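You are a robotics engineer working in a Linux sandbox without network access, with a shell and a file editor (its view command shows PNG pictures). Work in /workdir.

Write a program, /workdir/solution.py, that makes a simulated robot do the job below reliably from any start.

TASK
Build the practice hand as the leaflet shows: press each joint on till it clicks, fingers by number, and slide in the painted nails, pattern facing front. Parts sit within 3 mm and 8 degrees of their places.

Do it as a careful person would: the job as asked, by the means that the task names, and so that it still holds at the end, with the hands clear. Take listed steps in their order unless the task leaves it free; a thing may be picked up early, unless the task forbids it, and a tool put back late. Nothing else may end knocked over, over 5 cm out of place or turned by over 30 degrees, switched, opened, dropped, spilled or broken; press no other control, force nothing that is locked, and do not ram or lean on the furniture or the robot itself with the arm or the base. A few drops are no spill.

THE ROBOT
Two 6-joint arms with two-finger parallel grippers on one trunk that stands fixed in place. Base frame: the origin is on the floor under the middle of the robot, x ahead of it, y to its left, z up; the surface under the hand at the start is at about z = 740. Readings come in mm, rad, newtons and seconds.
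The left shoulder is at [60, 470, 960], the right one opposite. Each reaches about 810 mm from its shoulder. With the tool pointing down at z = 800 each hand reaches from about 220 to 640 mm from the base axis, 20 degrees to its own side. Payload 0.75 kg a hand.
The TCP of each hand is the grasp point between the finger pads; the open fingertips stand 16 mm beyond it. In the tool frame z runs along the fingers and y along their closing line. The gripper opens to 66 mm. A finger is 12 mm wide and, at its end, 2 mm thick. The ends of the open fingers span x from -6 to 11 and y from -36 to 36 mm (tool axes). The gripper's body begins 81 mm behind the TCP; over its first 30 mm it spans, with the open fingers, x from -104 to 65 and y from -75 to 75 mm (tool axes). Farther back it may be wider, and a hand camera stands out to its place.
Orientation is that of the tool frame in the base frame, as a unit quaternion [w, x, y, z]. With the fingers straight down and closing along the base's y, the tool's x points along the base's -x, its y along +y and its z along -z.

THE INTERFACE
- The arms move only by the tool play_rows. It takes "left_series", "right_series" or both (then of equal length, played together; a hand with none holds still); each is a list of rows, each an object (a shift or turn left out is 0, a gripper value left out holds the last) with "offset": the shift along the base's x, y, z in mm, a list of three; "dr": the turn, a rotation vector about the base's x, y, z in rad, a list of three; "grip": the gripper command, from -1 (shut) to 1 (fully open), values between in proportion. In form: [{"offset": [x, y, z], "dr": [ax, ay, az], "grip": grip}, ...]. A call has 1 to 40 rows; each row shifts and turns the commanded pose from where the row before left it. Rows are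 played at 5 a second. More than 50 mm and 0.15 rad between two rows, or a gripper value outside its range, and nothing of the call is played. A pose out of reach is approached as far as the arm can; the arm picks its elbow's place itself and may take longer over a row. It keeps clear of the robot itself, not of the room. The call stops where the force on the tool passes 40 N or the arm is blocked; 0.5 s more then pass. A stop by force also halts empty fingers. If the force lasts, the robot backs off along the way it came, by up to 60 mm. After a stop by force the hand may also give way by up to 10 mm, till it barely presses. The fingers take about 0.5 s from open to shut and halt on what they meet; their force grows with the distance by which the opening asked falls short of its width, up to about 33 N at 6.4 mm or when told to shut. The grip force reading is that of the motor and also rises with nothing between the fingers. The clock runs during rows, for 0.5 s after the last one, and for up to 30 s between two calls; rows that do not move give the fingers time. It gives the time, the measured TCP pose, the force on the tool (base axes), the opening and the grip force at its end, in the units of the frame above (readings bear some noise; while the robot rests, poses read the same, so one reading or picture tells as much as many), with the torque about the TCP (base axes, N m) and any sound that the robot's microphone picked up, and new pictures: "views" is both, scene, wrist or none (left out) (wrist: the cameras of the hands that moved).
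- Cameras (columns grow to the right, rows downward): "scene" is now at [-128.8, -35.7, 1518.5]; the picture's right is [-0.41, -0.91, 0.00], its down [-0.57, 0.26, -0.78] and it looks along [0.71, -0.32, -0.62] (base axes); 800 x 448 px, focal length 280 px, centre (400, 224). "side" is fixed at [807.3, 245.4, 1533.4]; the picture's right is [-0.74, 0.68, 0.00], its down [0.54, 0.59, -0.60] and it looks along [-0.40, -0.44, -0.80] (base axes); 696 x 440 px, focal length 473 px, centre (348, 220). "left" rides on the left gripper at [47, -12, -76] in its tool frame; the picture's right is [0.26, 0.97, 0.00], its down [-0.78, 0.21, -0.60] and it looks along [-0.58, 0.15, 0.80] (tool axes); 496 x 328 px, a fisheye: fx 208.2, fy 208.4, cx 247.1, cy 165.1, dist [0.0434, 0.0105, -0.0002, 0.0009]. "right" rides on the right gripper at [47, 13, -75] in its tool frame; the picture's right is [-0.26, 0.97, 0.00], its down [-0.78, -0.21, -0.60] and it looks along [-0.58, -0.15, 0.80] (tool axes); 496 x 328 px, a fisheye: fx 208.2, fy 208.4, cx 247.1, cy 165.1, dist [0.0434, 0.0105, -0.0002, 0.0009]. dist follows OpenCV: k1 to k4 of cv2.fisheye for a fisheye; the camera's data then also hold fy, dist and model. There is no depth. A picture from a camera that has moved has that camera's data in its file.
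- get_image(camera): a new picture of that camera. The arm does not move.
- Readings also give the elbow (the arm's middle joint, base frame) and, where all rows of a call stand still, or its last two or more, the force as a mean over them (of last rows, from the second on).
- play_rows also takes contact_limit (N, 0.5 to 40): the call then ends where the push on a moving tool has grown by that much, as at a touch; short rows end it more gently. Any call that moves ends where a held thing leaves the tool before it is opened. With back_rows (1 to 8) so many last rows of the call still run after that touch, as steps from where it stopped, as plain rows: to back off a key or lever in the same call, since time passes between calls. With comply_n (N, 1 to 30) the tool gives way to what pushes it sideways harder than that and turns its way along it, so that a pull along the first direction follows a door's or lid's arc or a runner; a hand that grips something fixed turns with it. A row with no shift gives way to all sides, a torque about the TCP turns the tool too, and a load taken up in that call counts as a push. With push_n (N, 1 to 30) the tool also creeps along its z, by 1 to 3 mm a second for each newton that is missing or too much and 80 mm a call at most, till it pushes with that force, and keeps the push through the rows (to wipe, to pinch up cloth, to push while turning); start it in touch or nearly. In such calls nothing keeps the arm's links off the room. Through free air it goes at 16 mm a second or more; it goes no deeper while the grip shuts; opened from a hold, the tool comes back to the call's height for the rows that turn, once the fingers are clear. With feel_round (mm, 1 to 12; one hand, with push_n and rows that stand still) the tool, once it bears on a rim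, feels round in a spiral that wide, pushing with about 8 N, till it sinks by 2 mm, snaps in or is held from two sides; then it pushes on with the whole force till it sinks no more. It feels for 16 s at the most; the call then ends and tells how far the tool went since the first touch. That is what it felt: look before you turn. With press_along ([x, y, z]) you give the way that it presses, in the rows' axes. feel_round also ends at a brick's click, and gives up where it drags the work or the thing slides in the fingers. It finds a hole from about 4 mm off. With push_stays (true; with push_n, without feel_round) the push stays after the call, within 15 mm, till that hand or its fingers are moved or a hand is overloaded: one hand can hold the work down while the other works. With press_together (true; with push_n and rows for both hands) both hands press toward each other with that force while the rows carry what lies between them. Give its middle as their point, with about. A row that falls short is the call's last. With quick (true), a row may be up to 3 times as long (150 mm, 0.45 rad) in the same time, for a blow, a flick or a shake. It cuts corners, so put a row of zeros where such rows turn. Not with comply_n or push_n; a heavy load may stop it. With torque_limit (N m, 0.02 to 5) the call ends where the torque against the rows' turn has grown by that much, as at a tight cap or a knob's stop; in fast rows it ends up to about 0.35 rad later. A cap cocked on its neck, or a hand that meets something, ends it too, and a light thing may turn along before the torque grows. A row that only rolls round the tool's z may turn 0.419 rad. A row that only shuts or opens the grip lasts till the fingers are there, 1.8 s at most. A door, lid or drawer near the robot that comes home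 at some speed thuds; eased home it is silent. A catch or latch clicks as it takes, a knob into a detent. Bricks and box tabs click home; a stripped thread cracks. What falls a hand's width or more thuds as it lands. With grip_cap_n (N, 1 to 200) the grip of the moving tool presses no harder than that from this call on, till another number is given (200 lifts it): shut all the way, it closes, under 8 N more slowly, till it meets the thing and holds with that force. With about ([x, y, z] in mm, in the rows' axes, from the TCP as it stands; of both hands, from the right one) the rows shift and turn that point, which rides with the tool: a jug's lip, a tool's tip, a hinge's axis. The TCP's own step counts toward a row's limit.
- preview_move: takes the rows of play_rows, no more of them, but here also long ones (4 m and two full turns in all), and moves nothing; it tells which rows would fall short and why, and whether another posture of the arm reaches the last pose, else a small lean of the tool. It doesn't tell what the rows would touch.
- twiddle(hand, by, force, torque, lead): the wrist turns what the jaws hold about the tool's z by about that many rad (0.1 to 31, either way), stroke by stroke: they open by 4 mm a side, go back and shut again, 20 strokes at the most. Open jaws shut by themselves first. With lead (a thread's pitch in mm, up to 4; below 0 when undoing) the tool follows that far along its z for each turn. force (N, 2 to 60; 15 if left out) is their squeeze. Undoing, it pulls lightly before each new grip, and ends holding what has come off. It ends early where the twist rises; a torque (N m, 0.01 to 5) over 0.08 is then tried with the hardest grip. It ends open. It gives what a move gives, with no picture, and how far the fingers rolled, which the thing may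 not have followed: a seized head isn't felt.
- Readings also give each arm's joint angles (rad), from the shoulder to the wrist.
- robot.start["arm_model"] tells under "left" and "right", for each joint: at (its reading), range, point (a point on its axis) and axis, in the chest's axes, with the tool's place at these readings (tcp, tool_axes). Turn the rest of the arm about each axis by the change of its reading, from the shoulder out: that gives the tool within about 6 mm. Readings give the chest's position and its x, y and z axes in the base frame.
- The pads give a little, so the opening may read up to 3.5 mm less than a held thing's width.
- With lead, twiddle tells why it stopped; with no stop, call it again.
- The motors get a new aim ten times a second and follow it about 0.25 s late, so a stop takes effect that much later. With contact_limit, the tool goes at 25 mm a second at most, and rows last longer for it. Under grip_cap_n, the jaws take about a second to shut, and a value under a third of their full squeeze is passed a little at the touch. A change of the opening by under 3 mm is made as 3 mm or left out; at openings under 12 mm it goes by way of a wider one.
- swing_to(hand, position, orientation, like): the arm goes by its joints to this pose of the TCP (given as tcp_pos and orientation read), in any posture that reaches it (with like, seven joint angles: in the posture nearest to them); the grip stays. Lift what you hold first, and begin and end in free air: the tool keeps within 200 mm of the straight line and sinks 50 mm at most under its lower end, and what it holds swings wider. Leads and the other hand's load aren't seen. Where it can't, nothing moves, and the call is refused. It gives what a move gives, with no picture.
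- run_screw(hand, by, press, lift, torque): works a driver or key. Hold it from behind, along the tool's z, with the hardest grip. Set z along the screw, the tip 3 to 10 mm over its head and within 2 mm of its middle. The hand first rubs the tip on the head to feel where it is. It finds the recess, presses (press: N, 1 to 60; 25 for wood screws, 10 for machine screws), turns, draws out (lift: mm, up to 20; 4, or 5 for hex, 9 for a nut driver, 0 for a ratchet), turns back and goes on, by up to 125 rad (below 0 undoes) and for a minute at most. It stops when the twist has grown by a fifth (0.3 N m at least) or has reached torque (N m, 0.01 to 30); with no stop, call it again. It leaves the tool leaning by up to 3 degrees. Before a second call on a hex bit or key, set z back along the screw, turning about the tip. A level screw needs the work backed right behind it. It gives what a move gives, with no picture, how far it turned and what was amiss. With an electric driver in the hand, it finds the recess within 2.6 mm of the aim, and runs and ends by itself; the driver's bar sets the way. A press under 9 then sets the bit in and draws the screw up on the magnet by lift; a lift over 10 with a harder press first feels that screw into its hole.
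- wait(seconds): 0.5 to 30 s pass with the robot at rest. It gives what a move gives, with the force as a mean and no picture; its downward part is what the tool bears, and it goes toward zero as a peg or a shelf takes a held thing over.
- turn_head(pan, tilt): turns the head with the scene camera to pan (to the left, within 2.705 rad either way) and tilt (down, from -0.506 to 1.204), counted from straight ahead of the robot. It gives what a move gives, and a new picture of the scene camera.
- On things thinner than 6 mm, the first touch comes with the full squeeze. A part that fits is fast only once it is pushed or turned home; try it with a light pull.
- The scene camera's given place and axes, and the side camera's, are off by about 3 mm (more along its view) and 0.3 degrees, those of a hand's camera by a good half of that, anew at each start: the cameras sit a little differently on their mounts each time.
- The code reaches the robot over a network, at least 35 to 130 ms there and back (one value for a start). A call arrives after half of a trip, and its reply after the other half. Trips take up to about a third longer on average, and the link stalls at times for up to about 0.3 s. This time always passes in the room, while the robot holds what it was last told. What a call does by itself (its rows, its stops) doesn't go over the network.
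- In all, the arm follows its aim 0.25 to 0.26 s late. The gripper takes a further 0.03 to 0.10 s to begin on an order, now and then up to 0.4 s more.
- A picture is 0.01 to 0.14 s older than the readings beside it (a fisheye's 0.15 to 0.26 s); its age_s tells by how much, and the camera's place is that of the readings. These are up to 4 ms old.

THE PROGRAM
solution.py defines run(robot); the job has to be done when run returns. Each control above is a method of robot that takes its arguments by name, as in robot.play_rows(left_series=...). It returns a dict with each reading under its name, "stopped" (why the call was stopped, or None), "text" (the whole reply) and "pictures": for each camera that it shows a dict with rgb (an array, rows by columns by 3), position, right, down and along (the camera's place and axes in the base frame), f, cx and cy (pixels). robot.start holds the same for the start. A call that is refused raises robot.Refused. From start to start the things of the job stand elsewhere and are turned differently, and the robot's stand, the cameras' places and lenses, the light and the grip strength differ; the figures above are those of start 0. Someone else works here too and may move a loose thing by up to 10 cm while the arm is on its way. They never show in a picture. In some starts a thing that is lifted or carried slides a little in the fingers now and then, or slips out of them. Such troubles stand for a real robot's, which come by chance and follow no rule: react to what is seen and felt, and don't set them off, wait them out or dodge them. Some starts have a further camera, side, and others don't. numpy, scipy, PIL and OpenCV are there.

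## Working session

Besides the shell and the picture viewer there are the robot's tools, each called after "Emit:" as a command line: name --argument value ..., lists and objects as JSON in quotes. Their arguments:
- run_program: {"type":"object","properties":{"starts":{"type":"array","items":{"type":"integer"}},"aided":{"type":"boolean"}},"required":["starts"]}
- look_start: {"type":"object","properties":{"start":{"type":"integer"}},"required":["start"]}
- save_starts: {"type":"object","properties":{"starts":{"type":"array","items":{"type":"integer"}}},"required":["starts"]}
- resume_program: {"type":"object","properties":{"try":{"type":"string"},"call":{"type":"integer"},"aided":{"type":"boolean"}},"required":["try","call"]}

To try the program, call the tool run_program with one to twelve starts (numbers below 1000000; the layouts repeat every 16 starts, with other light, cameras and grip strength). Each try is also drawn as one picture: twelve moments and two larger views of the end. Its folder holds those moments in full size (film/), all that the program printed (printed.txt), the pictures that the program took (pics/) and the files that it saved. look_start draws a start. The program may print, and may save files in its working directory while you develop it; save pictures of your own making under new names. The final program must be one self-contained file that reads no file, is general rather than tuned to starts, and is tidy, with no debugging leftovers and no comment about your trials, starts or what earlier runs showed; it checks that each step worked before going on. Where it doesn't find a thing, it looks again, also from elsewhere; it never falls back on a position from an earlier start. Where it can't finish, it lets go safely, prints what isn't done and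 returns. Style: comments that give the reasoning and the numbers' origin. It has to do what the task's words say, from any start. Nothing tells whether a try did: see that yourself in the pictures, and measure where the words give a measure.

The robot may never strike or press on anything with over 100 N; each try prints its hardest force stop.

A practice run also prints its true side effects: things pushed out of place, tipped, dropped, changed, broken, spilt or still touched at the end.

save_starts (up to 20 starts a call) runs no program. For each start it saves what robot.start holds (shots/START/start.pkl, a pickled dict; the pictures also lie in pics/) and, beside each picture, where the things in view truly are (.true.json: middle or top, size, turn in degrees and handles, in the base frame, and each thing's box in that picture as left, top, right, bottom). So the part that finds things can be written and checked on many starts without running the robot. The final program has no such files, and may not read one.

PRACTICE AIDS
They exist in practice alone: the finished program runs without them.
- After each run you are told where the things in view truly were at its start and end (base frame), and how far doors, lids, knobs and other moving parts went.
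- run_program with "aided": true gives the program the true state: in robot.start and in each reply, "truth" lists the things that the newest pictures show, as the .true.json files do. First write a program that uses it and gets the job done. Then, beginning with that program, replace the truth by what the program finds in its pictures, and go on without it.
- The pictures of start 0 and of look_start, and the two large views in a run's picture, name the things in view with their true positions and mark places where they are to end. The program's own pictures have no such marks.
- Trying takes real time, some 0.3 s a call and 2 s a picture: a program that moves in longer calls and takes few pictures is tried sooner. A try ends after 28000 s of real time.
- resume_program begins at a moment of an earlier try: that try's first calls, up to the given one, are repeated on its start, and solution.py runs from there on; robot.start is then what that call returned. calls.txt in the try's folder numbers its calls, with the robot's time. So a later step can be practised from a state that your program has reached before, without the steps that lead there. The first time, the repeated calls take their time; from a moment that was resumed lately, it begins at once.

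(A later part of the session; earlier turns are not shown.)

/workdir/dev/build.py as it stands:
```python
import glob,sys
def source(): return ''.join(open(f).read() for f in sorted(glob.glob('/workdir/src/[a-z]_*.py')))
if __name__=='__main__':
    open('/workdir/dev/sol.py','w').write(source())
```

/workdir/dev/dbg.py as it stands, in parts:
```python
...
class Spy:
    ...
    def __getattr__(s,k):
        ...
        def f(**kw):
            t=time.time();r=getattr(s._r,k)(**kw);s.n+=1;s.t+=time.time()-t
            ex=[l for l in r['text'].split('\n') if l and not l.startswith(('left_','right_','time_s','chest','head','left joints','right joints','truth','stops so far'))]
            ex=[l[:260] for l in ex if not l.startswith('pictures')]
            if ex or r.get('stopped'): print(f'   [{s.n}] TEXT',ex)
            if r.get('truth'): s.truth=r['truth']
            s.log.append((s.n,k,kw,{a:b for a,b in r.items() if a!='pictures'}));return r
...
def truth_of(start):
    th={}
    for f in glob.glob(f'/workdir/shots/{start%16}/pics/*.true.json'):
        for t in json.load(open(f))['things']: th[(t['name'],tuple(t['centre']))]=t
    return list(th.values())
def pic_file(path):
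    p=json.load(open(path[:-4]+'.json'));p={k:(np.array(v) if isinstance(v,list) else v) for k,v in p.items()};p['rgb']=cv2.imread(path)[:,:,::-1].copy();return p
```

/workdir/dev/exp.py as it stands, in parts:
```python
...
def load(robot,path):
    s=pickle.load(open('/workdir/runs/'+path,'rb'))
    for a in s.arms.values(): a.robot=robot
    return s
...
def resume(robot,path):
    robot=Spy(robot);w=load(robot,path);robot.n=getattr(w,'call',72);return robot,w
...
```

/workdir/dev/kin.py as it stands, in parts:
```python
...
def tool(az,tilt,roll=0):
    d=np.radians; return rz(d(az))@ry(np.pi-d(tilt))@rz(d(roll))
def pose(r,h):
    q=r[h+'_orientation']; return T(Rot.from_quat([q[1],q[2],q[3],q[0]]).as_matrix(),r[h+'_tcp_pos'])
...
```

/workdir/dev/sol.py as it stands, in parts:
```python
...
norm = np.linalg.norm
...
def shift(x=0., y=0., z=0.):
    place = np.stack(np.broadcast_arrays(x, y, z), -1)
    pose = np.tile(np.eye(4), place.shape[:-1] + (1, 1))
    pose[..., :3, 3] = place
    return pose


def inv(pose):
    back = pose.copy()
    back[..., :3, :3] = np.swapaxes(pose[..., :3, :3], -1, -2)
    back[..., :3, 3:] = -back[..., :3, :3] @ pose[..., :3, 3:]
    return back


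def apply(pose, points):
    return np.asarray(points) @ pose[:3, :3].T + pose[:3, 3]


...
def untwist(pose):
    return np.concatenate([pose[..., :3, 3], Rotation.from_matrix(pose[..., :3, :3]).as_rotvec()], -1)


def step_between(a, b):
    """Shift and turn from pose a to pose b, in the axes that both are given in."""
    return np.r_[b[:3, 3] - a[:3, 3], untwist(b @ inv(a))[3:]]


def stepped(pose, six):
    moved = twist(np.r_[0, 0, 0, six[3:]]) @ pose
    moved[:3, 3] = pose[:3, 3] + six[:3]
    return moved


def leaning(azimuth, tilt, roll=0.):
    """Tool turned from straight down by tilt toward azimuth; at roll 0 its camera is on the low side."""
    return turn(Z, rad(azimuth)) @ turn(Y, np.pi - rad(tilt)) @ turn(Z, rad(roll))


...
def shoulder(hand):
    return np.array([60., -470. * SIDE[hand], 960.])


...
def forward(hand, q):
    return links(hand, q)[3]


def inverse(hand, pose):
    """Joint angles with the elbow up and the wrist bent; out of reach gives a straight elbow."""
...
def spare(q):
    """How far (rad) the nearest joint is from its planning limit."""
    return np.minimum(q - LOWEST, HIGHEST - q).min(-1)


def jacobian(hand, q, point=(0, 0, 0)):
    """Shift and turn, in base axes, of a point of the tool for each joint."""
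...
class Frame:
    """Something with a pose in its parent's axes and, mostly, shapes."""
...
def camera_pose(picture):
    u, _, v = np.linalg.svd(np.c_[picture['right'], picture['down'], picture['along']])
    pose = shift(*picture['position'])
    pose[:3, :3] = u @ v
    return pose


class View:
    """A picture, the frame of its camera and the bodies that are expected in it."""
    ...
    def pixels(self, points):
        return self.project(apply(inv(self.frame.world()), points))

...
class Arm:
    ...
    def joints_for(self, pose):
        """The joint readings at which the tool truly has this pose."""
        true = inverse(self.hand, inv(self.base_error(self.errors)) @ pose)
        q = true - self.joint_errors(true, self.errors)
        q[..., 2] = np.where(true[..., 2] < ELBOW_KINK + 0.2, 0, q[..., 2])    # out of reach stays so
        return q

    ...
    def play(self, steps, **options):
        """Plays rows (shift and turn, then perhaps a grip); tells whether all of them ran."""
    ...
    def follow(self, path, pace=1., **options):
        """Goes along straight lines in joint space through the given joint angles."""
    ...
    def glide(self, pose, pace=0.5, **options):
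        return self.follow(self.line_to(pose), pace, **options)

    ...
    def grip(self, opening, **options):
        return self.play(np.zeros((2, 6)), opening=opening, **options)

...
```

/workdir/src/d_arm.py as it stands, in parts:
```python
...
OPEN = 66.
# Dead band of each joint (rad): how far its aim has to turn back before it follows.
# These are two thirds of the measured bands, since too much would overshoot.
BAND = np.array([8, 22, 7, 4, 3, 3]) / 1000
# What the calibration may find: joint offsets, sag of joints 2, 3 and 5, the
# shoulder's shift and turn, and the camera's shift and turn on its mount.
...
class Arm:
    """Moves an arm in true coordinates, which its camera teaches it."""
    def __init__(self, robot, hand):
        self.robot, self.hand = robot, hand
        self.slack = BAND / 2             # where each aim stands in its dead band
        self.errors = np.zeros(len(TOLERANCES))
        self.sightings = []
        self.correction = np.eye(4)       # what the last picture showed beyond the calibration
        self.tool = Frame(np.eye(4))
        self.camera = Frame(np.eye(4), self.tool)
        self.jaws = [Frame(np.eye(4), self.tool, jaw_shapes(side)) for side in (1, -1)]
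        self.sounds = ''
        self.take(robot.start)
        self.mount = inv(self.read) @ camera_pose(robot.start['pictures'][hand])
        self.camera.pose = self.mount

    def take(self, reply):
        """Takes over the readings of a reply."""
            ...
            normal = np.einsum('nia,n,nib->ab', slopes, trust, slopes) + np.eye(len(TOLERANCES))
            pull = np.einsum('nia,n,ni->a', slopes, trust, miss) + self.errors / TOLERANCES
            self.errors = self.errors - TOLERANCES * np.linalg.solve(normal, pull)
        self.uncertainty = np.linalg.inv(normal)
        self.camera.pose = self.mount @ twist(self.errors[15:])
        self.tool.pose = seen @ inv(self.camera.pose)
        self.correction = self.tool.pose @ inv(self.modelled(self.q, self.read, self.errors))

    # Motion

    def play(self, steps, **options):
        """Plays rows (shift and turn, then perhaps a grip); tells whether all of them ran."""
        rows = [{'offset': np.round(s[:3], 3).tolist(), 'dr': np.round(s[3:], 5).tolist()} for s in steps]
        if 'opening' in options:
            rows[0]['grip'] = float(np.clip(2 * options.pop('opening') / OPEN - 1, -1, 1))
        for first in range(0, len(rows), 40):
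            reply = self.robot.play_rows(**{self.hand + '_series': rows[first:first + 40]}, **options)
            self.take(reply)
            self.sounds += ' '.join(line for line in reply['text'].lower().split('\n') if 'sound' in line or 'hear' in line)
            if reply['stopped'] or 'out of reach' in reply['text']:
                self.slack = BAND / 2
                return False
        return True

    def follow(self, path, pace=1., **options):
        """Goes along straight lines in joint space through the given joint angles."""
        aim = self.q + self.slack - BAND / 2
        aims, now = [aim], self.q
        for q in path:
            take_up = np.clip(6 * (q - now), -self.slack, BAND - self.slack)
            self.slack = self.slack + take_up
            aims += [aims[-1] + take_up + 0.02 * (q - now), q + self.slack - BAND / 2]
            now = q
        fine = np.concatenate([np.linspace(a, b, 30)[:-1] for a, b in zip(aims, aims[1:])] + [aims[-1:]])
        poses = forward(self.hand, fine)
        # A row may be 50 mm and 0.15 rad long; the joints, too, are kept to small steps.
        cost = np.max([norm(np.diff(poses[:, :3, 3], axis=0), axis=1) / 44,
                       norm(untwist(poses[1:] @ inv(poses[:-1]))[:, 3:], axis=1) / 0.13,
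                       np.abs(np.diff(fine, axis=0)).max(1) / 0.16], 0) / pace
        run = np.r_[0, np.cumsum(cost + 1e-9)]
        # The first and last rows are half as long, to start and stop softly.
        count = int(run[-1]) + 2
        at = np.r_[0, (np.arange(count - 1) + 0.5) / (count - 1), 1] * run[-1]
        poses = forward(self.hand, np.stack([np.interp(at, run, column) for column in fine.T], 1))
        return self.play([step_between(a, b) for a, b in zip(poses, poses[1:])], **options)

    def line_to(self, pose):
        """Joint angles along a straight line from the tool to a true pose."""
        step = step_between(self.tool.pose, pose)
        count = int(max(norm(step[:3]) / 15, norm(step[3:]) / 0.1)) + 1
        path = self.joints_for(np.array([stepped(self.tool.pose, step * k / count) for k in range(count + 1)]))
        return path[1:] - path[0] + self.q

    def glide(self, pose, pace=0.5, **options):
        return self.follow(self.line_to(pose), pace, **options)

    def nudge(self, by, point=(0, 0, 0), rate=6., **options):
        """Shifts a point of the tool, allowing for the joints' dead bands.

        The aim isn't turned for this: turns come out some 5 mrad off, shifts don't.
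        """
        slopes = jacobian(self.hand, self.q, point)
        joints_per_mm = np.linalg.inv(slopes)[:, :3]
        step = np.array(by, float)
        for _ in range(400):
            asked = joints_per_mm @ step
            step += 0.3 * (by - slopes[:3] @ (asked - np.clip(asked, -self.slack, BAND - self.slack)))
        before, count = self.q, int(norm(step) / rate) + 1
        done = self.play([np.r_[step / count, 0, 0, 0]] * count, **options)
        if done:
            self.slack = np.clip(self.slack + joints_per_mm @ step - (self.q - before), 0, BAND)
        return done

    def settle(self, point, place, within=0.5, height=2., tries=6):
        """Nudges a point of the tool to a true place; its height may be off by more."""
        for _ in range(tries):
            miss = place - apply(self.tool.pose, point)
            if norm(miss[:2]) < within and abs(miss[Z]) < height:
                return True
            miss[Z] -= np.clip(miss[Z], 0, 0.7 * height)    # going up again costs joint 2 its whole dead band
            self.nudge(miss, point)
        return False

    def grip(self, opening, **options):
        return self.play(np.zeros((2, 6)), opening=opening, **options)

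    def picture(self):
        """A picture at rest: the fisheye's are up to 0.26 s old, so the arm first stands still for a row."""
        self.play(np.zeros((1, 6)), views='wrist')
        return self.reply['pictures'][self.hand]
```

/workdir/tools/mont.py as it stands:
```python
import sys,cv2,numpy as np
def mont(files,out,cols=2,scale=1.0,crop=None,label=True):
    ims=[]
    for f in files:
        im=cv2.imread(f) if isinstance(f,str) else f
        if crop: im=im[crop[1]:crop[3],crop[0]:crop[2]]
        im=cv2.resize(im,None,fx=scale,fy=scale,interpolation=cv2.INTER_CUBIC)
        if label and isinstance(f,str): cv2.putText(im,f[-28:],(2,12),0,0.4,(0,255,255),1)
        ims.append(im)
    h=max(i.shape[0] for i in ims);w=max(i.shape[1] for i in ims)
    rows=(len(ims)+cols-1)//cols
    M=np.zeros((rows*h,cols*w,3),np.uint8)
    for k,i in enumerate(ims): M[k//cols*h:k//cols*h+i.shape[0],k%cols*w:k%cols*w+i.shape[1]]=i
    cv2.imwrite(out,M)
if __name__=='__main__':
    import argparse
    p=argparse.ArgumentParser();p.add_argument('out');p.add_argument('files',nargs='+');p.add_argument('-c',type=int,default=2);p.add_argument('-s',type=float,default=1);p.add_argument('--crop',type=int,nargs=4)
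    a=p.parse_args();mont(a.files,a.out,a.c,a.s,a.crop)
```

View /workdir/v/a.png

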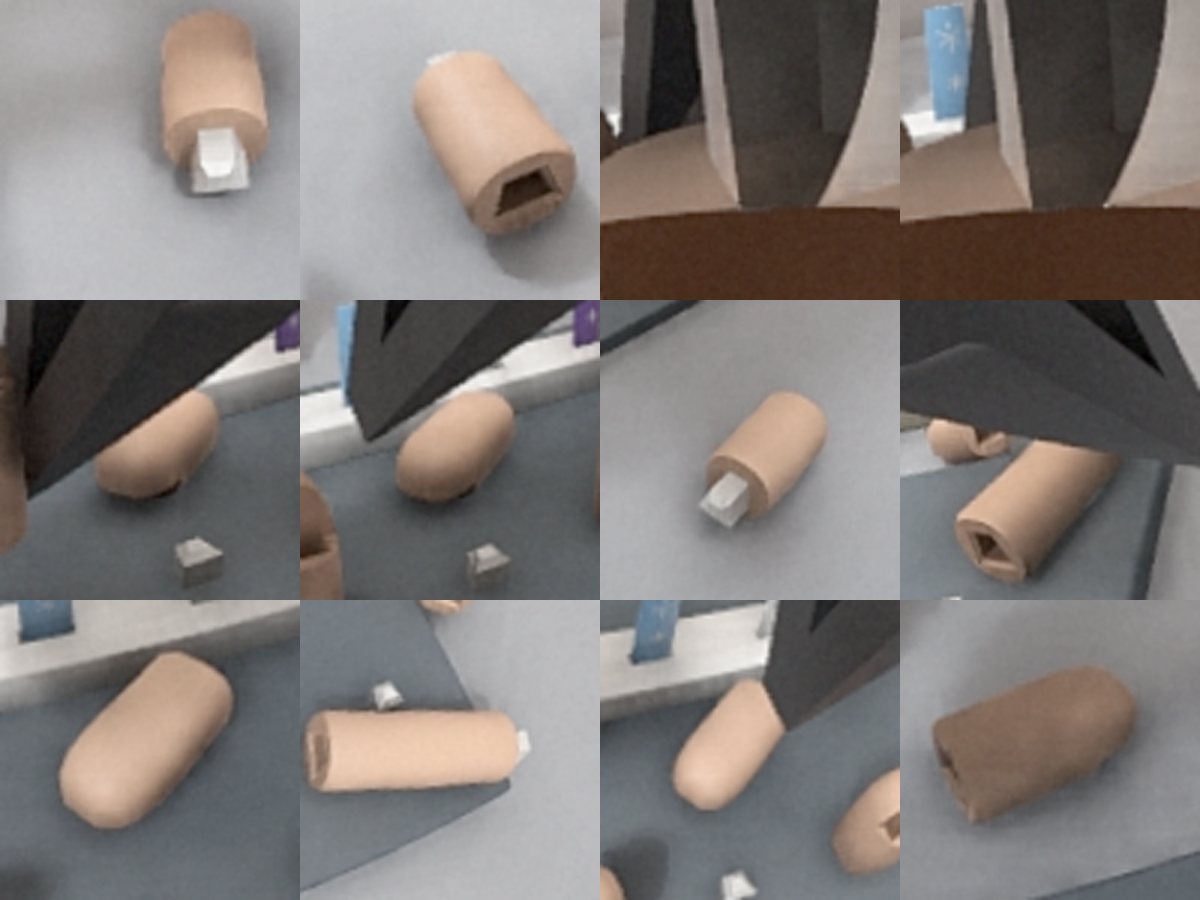

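```bash
cd /workdir && python - <<'E'
import sys;sys.path.insert(0,'dev')
from dbg import *
ims=[]
for s in range(16):
    T=truth_of(s)
    print(s,' '.join('%s(%d,%d,%d|%d/%d)'%(t['name'].split()[-1][:1]+('t' if 'tip' in t['name'] else str(int(t['size'][2]))),*t['centre'],t['yaw'],t['tilt']) for t in T if t['tilt']>5 or 'cuff' in t['name']))
    p=pic_file(f'shots/{s}/pics/000_side.png') if os.path.exists(f'shots/{s}/pics/000_side.png') else pic_file(glob.glob(f'shots/{s}/pics/*side.png')[0])
    v=View(p,Frame(camera_pose(p)),[])
    x,y=np.meshgrid(np.arange(850,300,-2.),np.arange(250,-550,-2.),indexing='ij')
    u=v.pixels(np.c_[x.ravel(),y.ravel(),np.full(x.size,745)]).reshape(*x.shape,2).astype(np.float32)
    im=cv2.remap(p['rgb'][:,:,::-1].copy(),u,None,cv2.INTER_LINEAR);cv2.putText(im,str(s),(3,15),0,.6,(0,255,255),2);ims.append(im)
mont(ims,'v/a.png',4,.95)
E
```

```text
0 c22(501,26,759|29/0) t37(471,-427,748|135/91) ft(525,-183,757|160/91) ft(525,-239,757|-41/91) ft(548,-343,757|-176/90) ft(663,-341,750|109/116)
1 c22(487,82,759|69/0) t37(401,-277,748|45/91) ft(563,-163,757|-52/91) ft(566,-203,757|164/91) ft(518,-160,757|-141/91) ft(488,-408,749|53/91)
2 c22(476,90,759|-68/0) t37(412,-299,748|60/91) ft(557,-147,757|-33/91) ft(590,37,757|157/91) ft(550,-209,757|-94/90) ft(696,-211,749|82/91) ft(494,-278,757|-83/90)
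3 c22(488,122,759|-90/0) t37(470,-382,748|-41/91) ft(498,69,757|136/91) ft(521,-152,757|119/91) ft(573,-160,757|34/91) ft(681,-308,749|-135/91)
4 c22(499,63,759|16/0) t37(377,-273,748|-173/91) ft(573,-209,757|-146/91) f62(457,-321,756|-19/90) ft(678,-248,749|14/91)
5 c22(477,77,759|119/0) t37(409,-309,748|82/91) ft(633,-223,757|-10/91) ft(572,-202,757|-49/91) ft(513,-378,749|-39/91)
6 c22(476,83,759|138/0) t37(398,-291,748|-13/91) ft(629,-181,757|-15/91) ft(459,-47,757|97/91) ft(518,-130,757|180/91) ft(636,-271,757|-141/91)
7 c22(462,126,759|112/0) t37(424,-317,751|-132/107) ft(638,-193,757|164/91) ft(518,-237,757|42/91) ft(458,-105,757|-143/91) ft(575,-327,757|-40/91) ft(712,-326,749|-70/91)
8 c22(485,155,759|166/0) t37(458,-363,748|130/91) ft(581,-202,757|1/91) ft(560,-162,757|41/91) ft(518,50,757|162/91) ft(688,-198,749|-179/91)
9 c22(488,122,759|-90/0) t37(407,-312,748|5/91) ft(583,41,757|43/91) ft(559,-176,757|-170/91) ft(504,-388,749|74/90)
10 c22(482,153,759|-77/0) t37(447,-274,756|-79/91) ft(524,87,757|36/91) f53(490,-144,756|-10/91) ft(574,-212,757|-170/91) ft(521,-239,757|-179/91) ft(704,-342,749|162/91)
11 c22(479,76,759|-52/0) t37(429,-290,749|178/91) ft(558,-173,757|-139/91) f53(473,-143,756|-116/91) ft(562,-257,757|33/91) ft(565,48,757|-12/91) ft(600,-378,749|92/90) ft(712,-267,749|118/91)
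12 c22(512,74,759|-131/0) t37(475,-293,756|84/91) ft(636,-182,757|-111/91) f62(461,-338,756|89/90) ft(550,-231,757|-128/91) ft(616,-347,757|96/91)
13 c22(485,53,759|8/0) t37(375,-262,748|-107/91) ft(583,44,757|179/91) ft(578,-193,757|-6/91) ft(737,-288,749|59/91) ft(575,-326,757|-95/91)
14 c22(507,111,759|70/0) t37(394,-260,748|101/91) ft(541,-135,757|-149/91) f53(486,-137,756|-161/91) ft(580,-130,757|111/91) ft(577,-201,757|21/91) f57(481,-183,756|-112/91) ft(667,-162,749|-174/91)
15 c22(487,151,759|82/0) t37(420,-285,748|25/91) ft(512,-200,757|18/91) f53(461,-145,756|-90/91) ft(546,-218,757|-123/91) ft(462,-103,757|-78/91) ft(727,-335,749|45/91)
```

View /workdir/v/a.png

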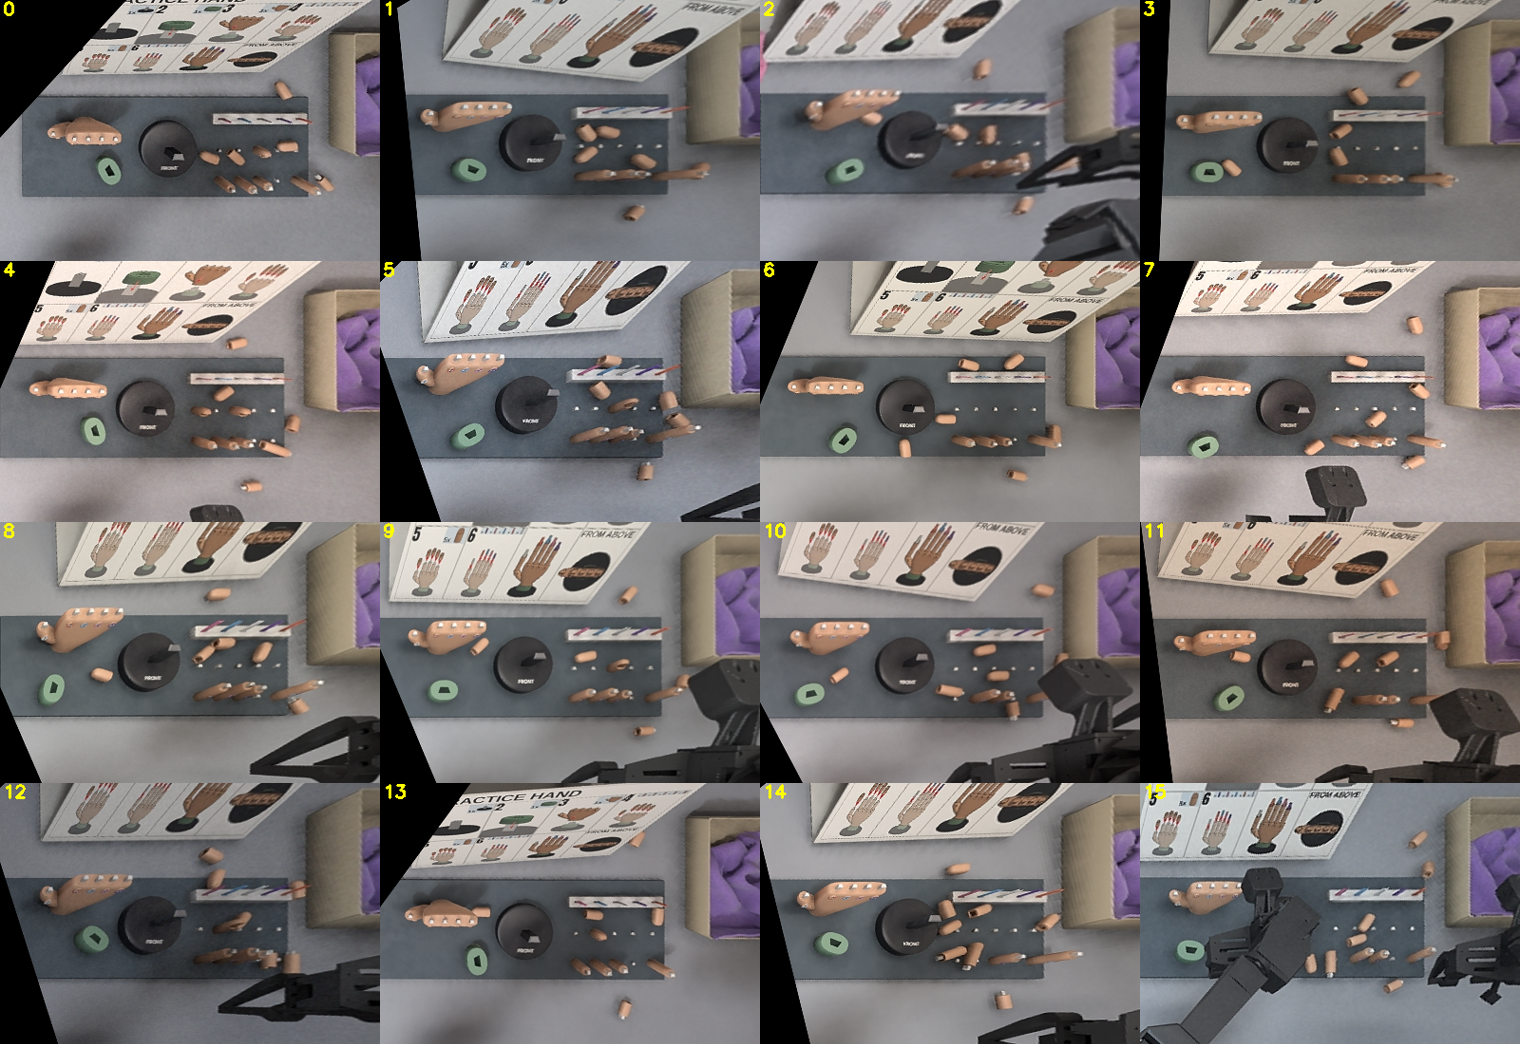

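```bash
cd /workdir && cat > solution.py <<'E'
import sys; sys.path.insert(0,'/workdir/dev')
from exp import *
def run(robot):
    robot,w=resume(robot,'011_start4/state.pkl');R,L=w.R,w.L
    R.grip(18)
    for tilt,roll,az in((20,0,30),(45,0,20),(55,0,20),(65,0,20),(75,0,20),(35,180,70),(45,180,70),(55,180,70)):
        M=shift(405 if roll==0 else 380,-60,860)@leaning(az+(30 if roll==0 else 0),tilt,roll)
        q=R.joints_for(M)
        if spare(q)<-.2: print('skip',tilt,roll,q);continue
        R.follow([q]);R.glide(shift(z=-40)@M)
        R.play([np.r_[0,0,-4,0,0,0]]*25,contact_limit=5);R.play(np.zeros((2,6)))
        P=R.tool.pose;print(tilt,roll,'z',P[2,3]-740,'up in tool',P[2,:3],R.force,R.q)
        R.glide(M)
E
sed -i 's/ex=\[l\[:260\]/ex=[l[:110]/' dev/dbg.py
python - <<'E'
import sys;sys.path.insert(0,'/workdir/dev')
from dbg import *
fs=sorted(glob.glob('/workdir/runs/011_start4/pics/*left.png'))[-6:]
mont([(255*(cv2.imread(f)[::-1,::-1]/255)**.55).astype(np.uint8) for f in fs],'/workdir/v/a.png',3)
E
```

```text
(no output)
```

Emit:
resume_program --try "011_start4" --call 72

```text
start 4: the program ran to its end; ended at 174 s after 21 calls; force stops 0; side effects: none; picture: runs/016_start4/film.png
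truly, at the start (base frame, mm): wrist cuff middle [499.0, 63.0, 759.0], turned 16.0 degrees; painted nail middle [605.0, -238.0, 769.0], turned -90.0 degrees; painted nail middle [605.0, -318.0, 769.0], turned -90.0 degrees; painted nail middle [605.0, -198.0, 769.0], turned -90.0 degrees; painted nail middle [605.0, -158.0, 769.0], turned -90.0 degrees; painted nail middle [605.0, -278.0, 769.0], turned -90.0 degrees; practice palm middle [588.0, 138.0, 795.0], turned -90.0 degrees; practice thumb middle [377.0, -273.0, 748.0], turned -173.0 degrees; practice fingertip middle [538.0, -158.0, 766.0], turned -90.0 degrees; practice finger middle [475.0, -158.0, 774.0], turned -90.0 degrees; practice fingertip middle [573.0, -209.0, 757.0], turned -146.0 degrees; practice finger middle [457.0, -321.0, 756.0], turned -19.0 degrees; practice fingertip middle [538.0, -238.0, 766.0], turned -90.0 degrees; practice finger middle [475.0, -198.0, 776.0], turned -90.0 degrees; practice fingertip middle [678.0, -248.0, 749.0], turned 14.0 degrees; practice finger middle [475.0, -238.0, 770.0], turned -90.0 degrees
truly, at the end (base frame, mm): wrist cuff middle [499.0, 63.0, 759.0], turned 16.0 degrees; painted nail middle [605.0, -198.0, 769.0], turned -90.0 degrees; painted nail middle [605.0, -158.0, 769.0], turned -90.0 degrees; practice palm middle [588.0, 138.0, 795.0], turned -90.0 degrees; practice thumb middle [377.0, -273.0, 748.0], turned -173.0 degrees; practice fingertip middle [538.0, -158.0, 766.0], turned -90.0 degrees; practice finger middle [475.0, -158.0, 774.0], turned -90.0 degrees; practice fingertip middle [573.0, -209.0, 757.0], turned -146.0 degrees; practice finger middle [457.0, -321.0, 756.0], turned -19.0 degrees; practice fingertip middle [538.0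, -238.0, 766.0], turned -90.0 degrees; practice finger middle [475.0, -198.0, 776.0], turned -90.0 degrees; practice fingertip middle [678.0, -248.0, 749.0], turned 14.0 degrees; practice finger middle [475.0, -238.0, 770.0], turned -90.0 degrees; practice fingertip middle [511.0, -362.0, 750.0], turned 59.0 degrees; practice stand middle [543.0, -48.0, 778.0], turned -90.0 degrees; practice work board middle [543.0, -48.0, 753.0], turned -90.0 degrees
   [76] TEXT ['stopped in row 19 (right hand): the force on the tool changed by as much as was asked; the commanded pose now ']
20 0 z 16.77388329609937 up in tool [-0.35  0.   -0.94] [-1.4 -0.6  1.1] [ 0.83  0.72  1.58  0.22  0.49 -0.39]
skip 45 0 [ 0.86  0.41  1.92  0.35  0.02 -0.33]
skip 55 0 [ 0.86  0.42  2.02  3.14  0.24 -3.12]
skip 65 0 [ 0.86  0.47  2.09  3.16  0.53 -3.14]
skip 75 0 [ 0.86  0.54  2.13  3.17  0.82 -3.15]
   [81] TEXT ['stopped in row 19 (right hand): the force on the tool changed by as much as was asked; the commanded pose now ']
35 180 z 12.994681118649169 up in tool [ 0.58 -0.01 -0.81] [-0.9 -3.   2.4] [0.81 0.65 1.86 1.4  0.23 1.44]
   [86] TEXT ['stopped in row 19 (right hand): the force on the tool changed by as much as was asked; the commanded pose now ']
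45 180 z 12.041227249616554 up in tool [ 0.7   0.   -0.71] [ 0.6 -0.2  0.8] [0.78 0.67 1.95 2.2  0.35 0.61]
   [91] TEXT ['stopped in row 15 (right hand): the force on the tool changed by as much as was asked; the commanded pose now ']
55 180 z 26.561694203422917 up in tool [ 0.81 -0.01 -0.58] [-0.9 -0.4  2.3] [0.76 0.67 2.03 2.46 0.57 0.35]
```

View /workdir/v/a.png

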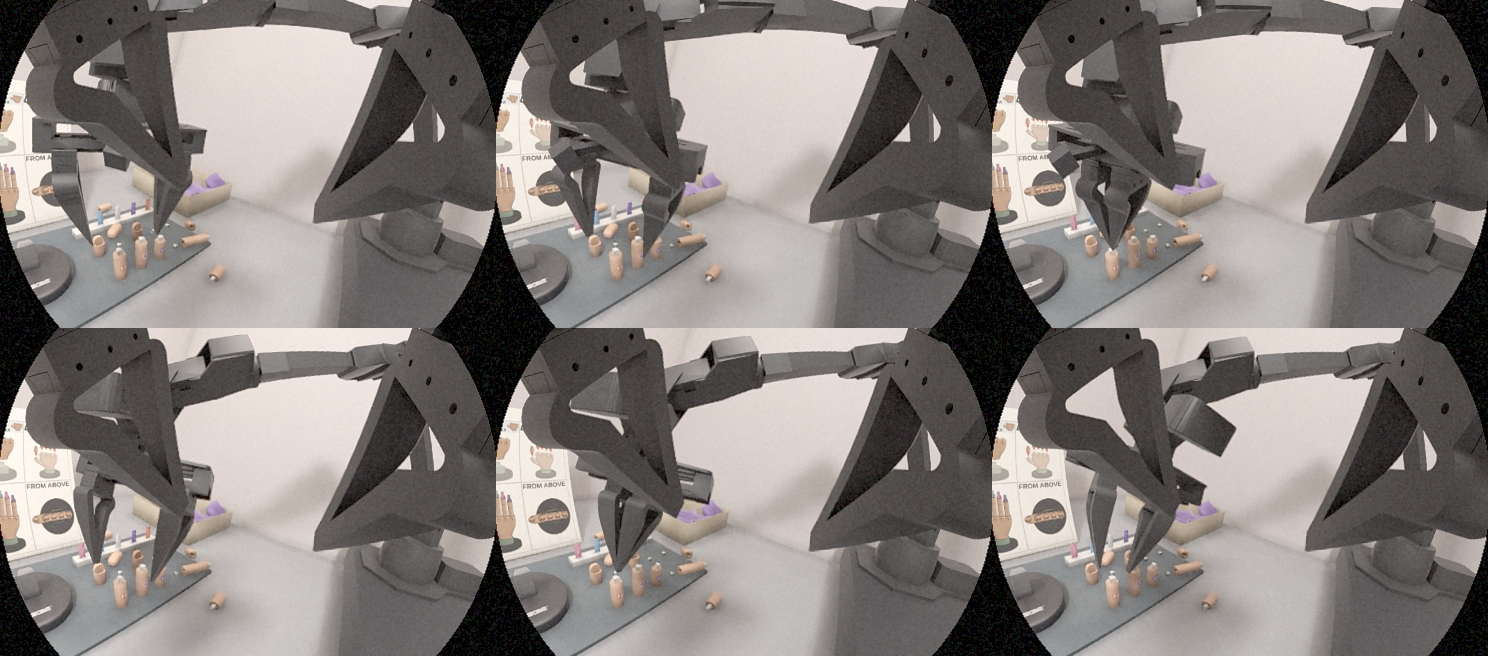

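```bash
cd /workdir && sed -i 's/for tilt,roll,az in(.*):/for tilt,roll,az in((55,0,75),(65,0,75),(75,0,75),(85,0,75),(50,180,95),(65,180,95)):/; s/shift(405 if roll==0 else 380,-60,860)/shift(370,0,860)/; s/range(25)/range(25)/' solution.py && sed -i 's/\]\*25,contact/]*24,contact/' solution.py && cat solution.py && python -c "
import pickle
d=pickle.load(open('shots/4/start.pkl','rb'))
for j in d['arm_model']['right']['joints'] if 'joints' in d['arm_model']['right'] else d['arm_model']['right']: print(j)
"
```

```text
import sys; sys.path.insert(0,'/workdir/dev')
from exp import *
def run(robot):
    robot,w=resume(robot,'011_start4/state.pkl');R,L=w.R,w.L
    R.grip(18)
    for tilt,roll,az in((55,0,75),(65,0,75),(75,0,75),(85,0,75),(50,180,95),(65,180,95)):
        M=shift(370,0,860)@leaning(az+(30 if roll==0 else 0),tilt,roll)
        q=R.joints_for(M)
        if spare(q)<-.2: print('skip',tilt,roll,q);continue
        R.follow([q]);R.glide(shift(z=-40)@M)
        R.play([np.r_[0,0,-4,0,0,0]]*24,contact_limit=5);R.play(np.zeros((2,6)))
        P=R.tool.pose;print(tilt,roll,'z',P[2,3]-740,'up in tool',P[2,:3],R.force,R.q)
        R.glide(M)
at
range
point
axis
slides
tcp
tool_axes
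```

Emit:
resume_program --try "011_start4" --call 72

```text
start 4: the program ran to its end; ended at 183 s after 31 calls; force stops 0; side effects: none; picture: runs/017_start4/film.png
truly, at the start (base frame, mm): wrist cuff middle [499.0, 63.0, 759.0], turned 16.0 degrees; painted nail middle [605.0, -238.0, 769.0], turned -90.0 degrees; painted nail middle [605.0, -318.0, 769.0], turned -90.0 degrees; painted nail middle [605.0, -198.0, 769.0], turned -90.0 degrees; painted nail middle [605.0, -158.0, 769.0], turned -90.0 degrees; painted nail middle [605.0, -278.0, 769.0], turned -90.0 degrees; practice palm middle [588.0, 138.0, 795.0], turned -90.0 degrees; practice thumb middle [377.0, -273.0, 748.0], turned -173.0 degrees; practice fingertip middle [538.0, -158.0, 766.0], turned -90.0 degrees; practice finger middle [475.0, -158.0, 774.0], turned -90.0 degrees; practice fingertip middle [573.0, -209.0, 757.0], turned -146.0 degrees; practice finger middle [457.0, -321.0, 756.0], turned -19.0 degrees; practice fingertip middle [538.0, -238.0, 766.0], turned -90.0 degrees; practice finger middle [475.0, -198.0, 776.0], turned -90.0 degrees; practice fingertip middle [678.0, -248.0, 749.0], turned 14.0 degrees; practice finger middle [475.0, -238.0, 770.0], turned -90.0 degrees
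truly, at the end (base frame, mm): wrist cuff middle [499.0, 63.0, 759.0], turned 16.0 degrees; painted nail middle [605.0, -198.0, 769.0], turned -90.0 degrees; practice palm middle [588.0, 138.0, 795.0], turned -90.0 degrees; practice thumb middle [377.0, -273.0, 748.0], turned -173.0 degrees; practice fingertip middle [538.0, -158.0, 766.0], turned -90.0 degrees; practice finger middle [475.0, -158.0, 774.0], turned -90.0 degrees; practice fingertip middle [573.0, -209.0, 757.0], turned -146.0 degrees; practice finger middle [457.0, -321.0, 756.0], turned -19.0 degrees; practice fingertip middle [538.0, -238.0, 766.0], turned -90.0 degrees; practice finger middle [475.0, -198.0, 776.0], turned -90.0 degrees; practice fingertip middle [678.0, -248.0, 749.0], turned 14.0 degrees; practice finger middle [475.0, -238.0, 770.0], turned -90.0 degrees; practice fingertip middle [511.0, -362.0, 750.0], turned 59.0 degrees; practice stand middle [543.0, -48.0, 778.0], turned -90.0 degrees; practice work board middle [543.0, -48.0, 753.0], turned -90.0 degrees; practice leaflet middle [775.0, 13.0, 873.0], turned -89.0 degrees
   [76] TEXT ['stopped in row 11 (right hand): the force on the tool changed by as much as was asked; the commanded pose now ']
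55 0 z 41.38063539355585 up in tool [-0.82  0.   -0.58] [ 0.7  0.6 -1.1] [ 0.71  0.83  1.57  1.44  0.83 -2.19]
   [81] TEXT ['stopped in row 16 (right hand): the force on the tool changed by as much as was asked; the commanded pose now ']
65 0 z 22.598628364454044 up in tool [-0.91  0.01 -0.41] [0.8 0.3 0.1] [ 0.68  0.94  1.56  1.67  0.97 -2.44]
   [86] TEXT ['stopped in row 13 (right hand): the force on the tool changed by as much as was asked; the commanded pose now ']
75 0 z 40.15635965547688 up in tool [-0.97  0.01 -0.24] [-0.2 -0.1  1.6] [ 0.66  0.98  1.55  1.8   1.13 -2.53]
   [91] TEXT ['stopped in row 9 (right hand): the force on the tool changed by as much as was asked; the commanded pose now l']
85 0 z 55.56578322517362 up in tool [-1.    0.01 -0.08] [ 1.3  1.5 -0.8] [ 0.64  1.02  1.53  1.9   1.28 -2.59]
   [96] TEXT ['stopped in row 19 (right hand): the force on the tool changed by as much as was asked; the commanded pose now ']
50 180 z 15.554370224792024 up in tool [ 0.77 -0.01 -0.64] [-0.4 -0.4  0.8] [0.77 0.82 1.64 1.56 0.63 0.95]
   [101] TEXT ['stopped in row 9 (right hand): the force on the tool changed by as much as was asked; the commanded pose now l']
65 180 z 52.14639579294692 up in tool [ 0.91 -0.01 -0.42] [-0.5  0.3  0.6] [0.72 0.81 1.72 1.87 0.85 0.65]
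```

```bash
cd /workdir && python - <<'E'
import re
p='src/d_arm.py';s=open(p).read()
a=s.index("# Dead band of each joint");b=s.index("# What the calibration may find")
s=s[:a]+'''# Dead band of each joint (rad): how far its aim has to turn back before it follows. These
# lie at the low end of the measured bands, since too much would overshoot. Joint 2 carries
# the arm, so its band is given for a reach of 500 mm and grows with the reach.
BAND = np.array([9, 21, 13, 3.5, 3, 10]) / 1000
# Stiffness of the joints (N mm a rad), from pressing on the table.
STIFFNESS = np.array([240, 240, 240, 150, 150, 150]) * 1000.
STILL = [np.zeros(6)] * 3    # after three such rows the arm is within 0.2 mm of its rest
'''+s[b:]
s=s.replace("self.slack = BAND / 2             # where each aim stands in its dead band","self.slack = np.zeros(6)          # where each aim stands in its dead band, from -0.5 to 0.5\n        self.bands = BAND.copy()")
a=s.index("    # Motion")
s=s[:a]+'''    # Motion

    def at(self, point):
        return apply(self.tool.pose, point)

    def band(self, q):
        reach = norm((forward(self.hand, q)[:3, 3] - shoulder(self.hand))[:2])
        return self.bands * [1, reach / 500, 1, 1, 1, 1]

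    def play(self, steps, opening=None, **options):
        """Plays rows of shift and turn; tells whether all of them ran."""
        rows = [{'offset': np.round(s[:3], 3).tolist(), 'dr': np.round(s[3:], 5).tolist()} for s in steps]
        if opening is not None:
            rows[0]['grip'] = float(np.clip(2 * opening / OPEN - 1, -1, 1))
        for first in range(0, len(rows), 40):
            reply = self.robot.play_rows(**{self.hand + '_series': rows[first:first + 40]}, **options)
            self.take(reply)
            self.clicked |= 'click' in reply['text'].lower()
            if reply['stopped'] or 'out of reach' in reply['text']:
                self.slack = np.zeros(6)
                return False
        return True

    def follow(self, path, pace=1., **options):
        """Goes along straight lines in joint space through the given joint angles."""
        aims, now = [self.q + self.slack * self.band(self.q)], self.q
        for q in path:
            band = self.band(q)
            slack = np.clip(self.slack + 6 * (q - now) / band, -0.5, 0.5)
            aims += [aims[-1] + (slack - self.slack) * band + 0.02 * (q - now), q + slack * band]
            now, self.slack = q, slack
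        fine = np.concatenate([np.linspace(a, b, 30)[:-1] for a, b in zip(aims, aims[1:])] + [aims[-1:]])
        poses = forward(self.hand, fine)
        # A row may be 50 mm and 0.15 rad long; the joints, too, are kept to small steps.
        cost = np.max([norm(np.diff(poses[:, :3, 3], axis=0), axis=1) / 44,
                       norm(untwist(poses[1:] @ inv(poses[:-1]))[:, 3:], axis=1) / 0.13,
                       np.abs(np.diff(fine, axis=0)).max(1) / 0.16], 0) / pace
        run = np.r_[0, np.cumsum(cost + 1e-9)]
        # The first and last rows are half as long, to start and stop softly.
        count = int(run[-1]) + 2
        at = np.r_[0, (np.arange(count - 1) + 0.5) / (count - 1), 1] * run[-1]
        poses = forward(self.hand, np.stack([np.interp(at, run, column) for column in fine.T], 1))
        if np.abs(now - self.q).max() > 0.4:
            self.correction = np.eye(4)    # it only holds near the posture of its picture
        return self.play([step_between(a, b) for a, b in zip(poses, poses[1:])] + STILL, **options)

    def line_to(self, pose):
        """Joint angles along a straight line from the tool to a true pose."""
        step = step_between(self.tool.pose, pose)
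        count = int(max(norm(step[:3]) / 15, norm(step[3:]) / 0.1)) + 1
        path = self.joints_for(np.array([stepped(self.tool.pose, step * k / count) for k in range(count + 1)]))
        return path[1:] - path[0] + self.q

    def glide(self, pose, pace=0.4, **options):
        return self.follow(self.line_to(pose), pace, **options)

    def command_for(self, by, point):
        """The shift to ask for so that a point of the tool shifts by so much, and each joint's share of it.

        The aim isn't turned for this: turns come out some 5 mrad off, shifts don't.
        """
        slopes, band = jacobian(self.hand, self.q, point), self.band(self.q)
        joints_per_mm = np.linalg.inv(slopes)[:, :3]
        step = np.array(by, float)
        for _ in range(400):
            asked = joints_per_mm @ step
            lost = np.clip(asked, (-0.5 - self.slack) * band, (0.5 - self.slack) * band)
            step += 0.3 * (by - slopes[:3] @ (asked - lost))
        return step, asked - lost, lost / band

    def nudge(self, by, point=(0, 0, 0), extra=0., **options):
        """Shifts a point of the tool, allowing for the joints' dead bands; extra is asked on top."""
        step, turned, taken_up = self.command_for(by, point)
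        before, count = self.q, int(norm(step + extra) / 6) + 1
        self.slack = self.slack + taken_up
        done = self.play([np.r_[(step + extra) / count, 0, 0, 0]] * count + STILL, **options)
        self.surprise = (turned - (self.q - before)) * np.sign(turned) * (np.abs(taken_up) > 0.8)
        return done

    def settle(self, point, place, within=0.6, height=1.5, tries=6):
        """Nudges a point of the tool to a true place in free air; it may end lower by height."""
        for _ in range(tries):
            miss = place - self.at(point)
            if norm(miss[:2]) < within and -0.7 * height < miss[Z] < 1.3 * height:
                return True
            # Joint 2 has the widest band, so a way that doesn't turn it back is worth some height.
            ways = [miss - [0, 0, lower] for lower in np.linspace(0, height, 4)]
            way = min(ways, key=lambda w: 4 * abs(self.command_for(w, point)[2][1]) + (miss - w)[Z])
            if not self.nudge(way, point):
                return False
            # A joint that turned back and fell short has a wider band than was thought.
            self.bands = np.clip(self.bands + 0.3 * self.surprise * [1, 1, 1, 0, 0, 0], 0.7 * BAND, 1.5 * BAND)
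        return norm((place - self.at(point))[:2]) < 2 * within

    def compliance(self, point):
        """How far the aim has to lie beyond a point of the tool for each newton straight up or down (mm)."""
        slopes = jacobian(self.hand, self.q, point)[:3]
        return slopes @ (slopes[Z] / STIFFNESS)

    def grip(self, opening, **options):
        return self.play(STILL, opening, **options)

    def picture(self):
        """A picture at rest: the fisheye's are up to 0.26 s old, so the arm first stands still for a row."""
        self.play(STILL[:1], views='wrist')
        return self.reply['pictures'][self.hand]
'''
s=s.replace("self.sounds = ''","self.clicked = False")
open(p,'w').write(s)
E
cat > solution.py <<'E'
import sys; sys.path.insert(0,'/workdir/dev')
from exp import *
def run(robot):
    robot=Spy(robot);R,L=Arm(robot,'right'),Arm(robot,'left');rng=np.random.default_rng(1)
    L.follow([inverse('left',shift(300,350,1000)@leaning(-20,0))]);out=[]
    for p,az,tilt in(((530,-48,900),0,35),((540,-60,900),90,37),((400,-300,830),30,10),((380,-100,830),100,55)):
        for k in range(4):
            M=shift(*(p+rng.normal(size=3)*10))@leaning(az,tilt);pt=np.array([5,0,18.]);goal=apply(M,pt)
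            R.follow([inverse('right',shift(*rng.normal(size=2)*30,80)@M),inverse('right',shift(z=25)@M)])
            e0=R.at(pt)-goal-[0,0,25];n=robot.n;ok=R.settle(pt,goal);e1=R.at(pt)-goal;n=robot.n-n
            a=R.at(pt);R.nudge([0,0,-5],pt);e2=R.at(pt)-a+[0,0,5]
            print(az,'arrive',e0,'settle',ok,n,e1,'down5',e2,'rot',np.degrees(step_between(M,R.tool.pose)[3:]))
    print(R.bands*1000)
E
python dev/build.py
```

```text
(no output)
```

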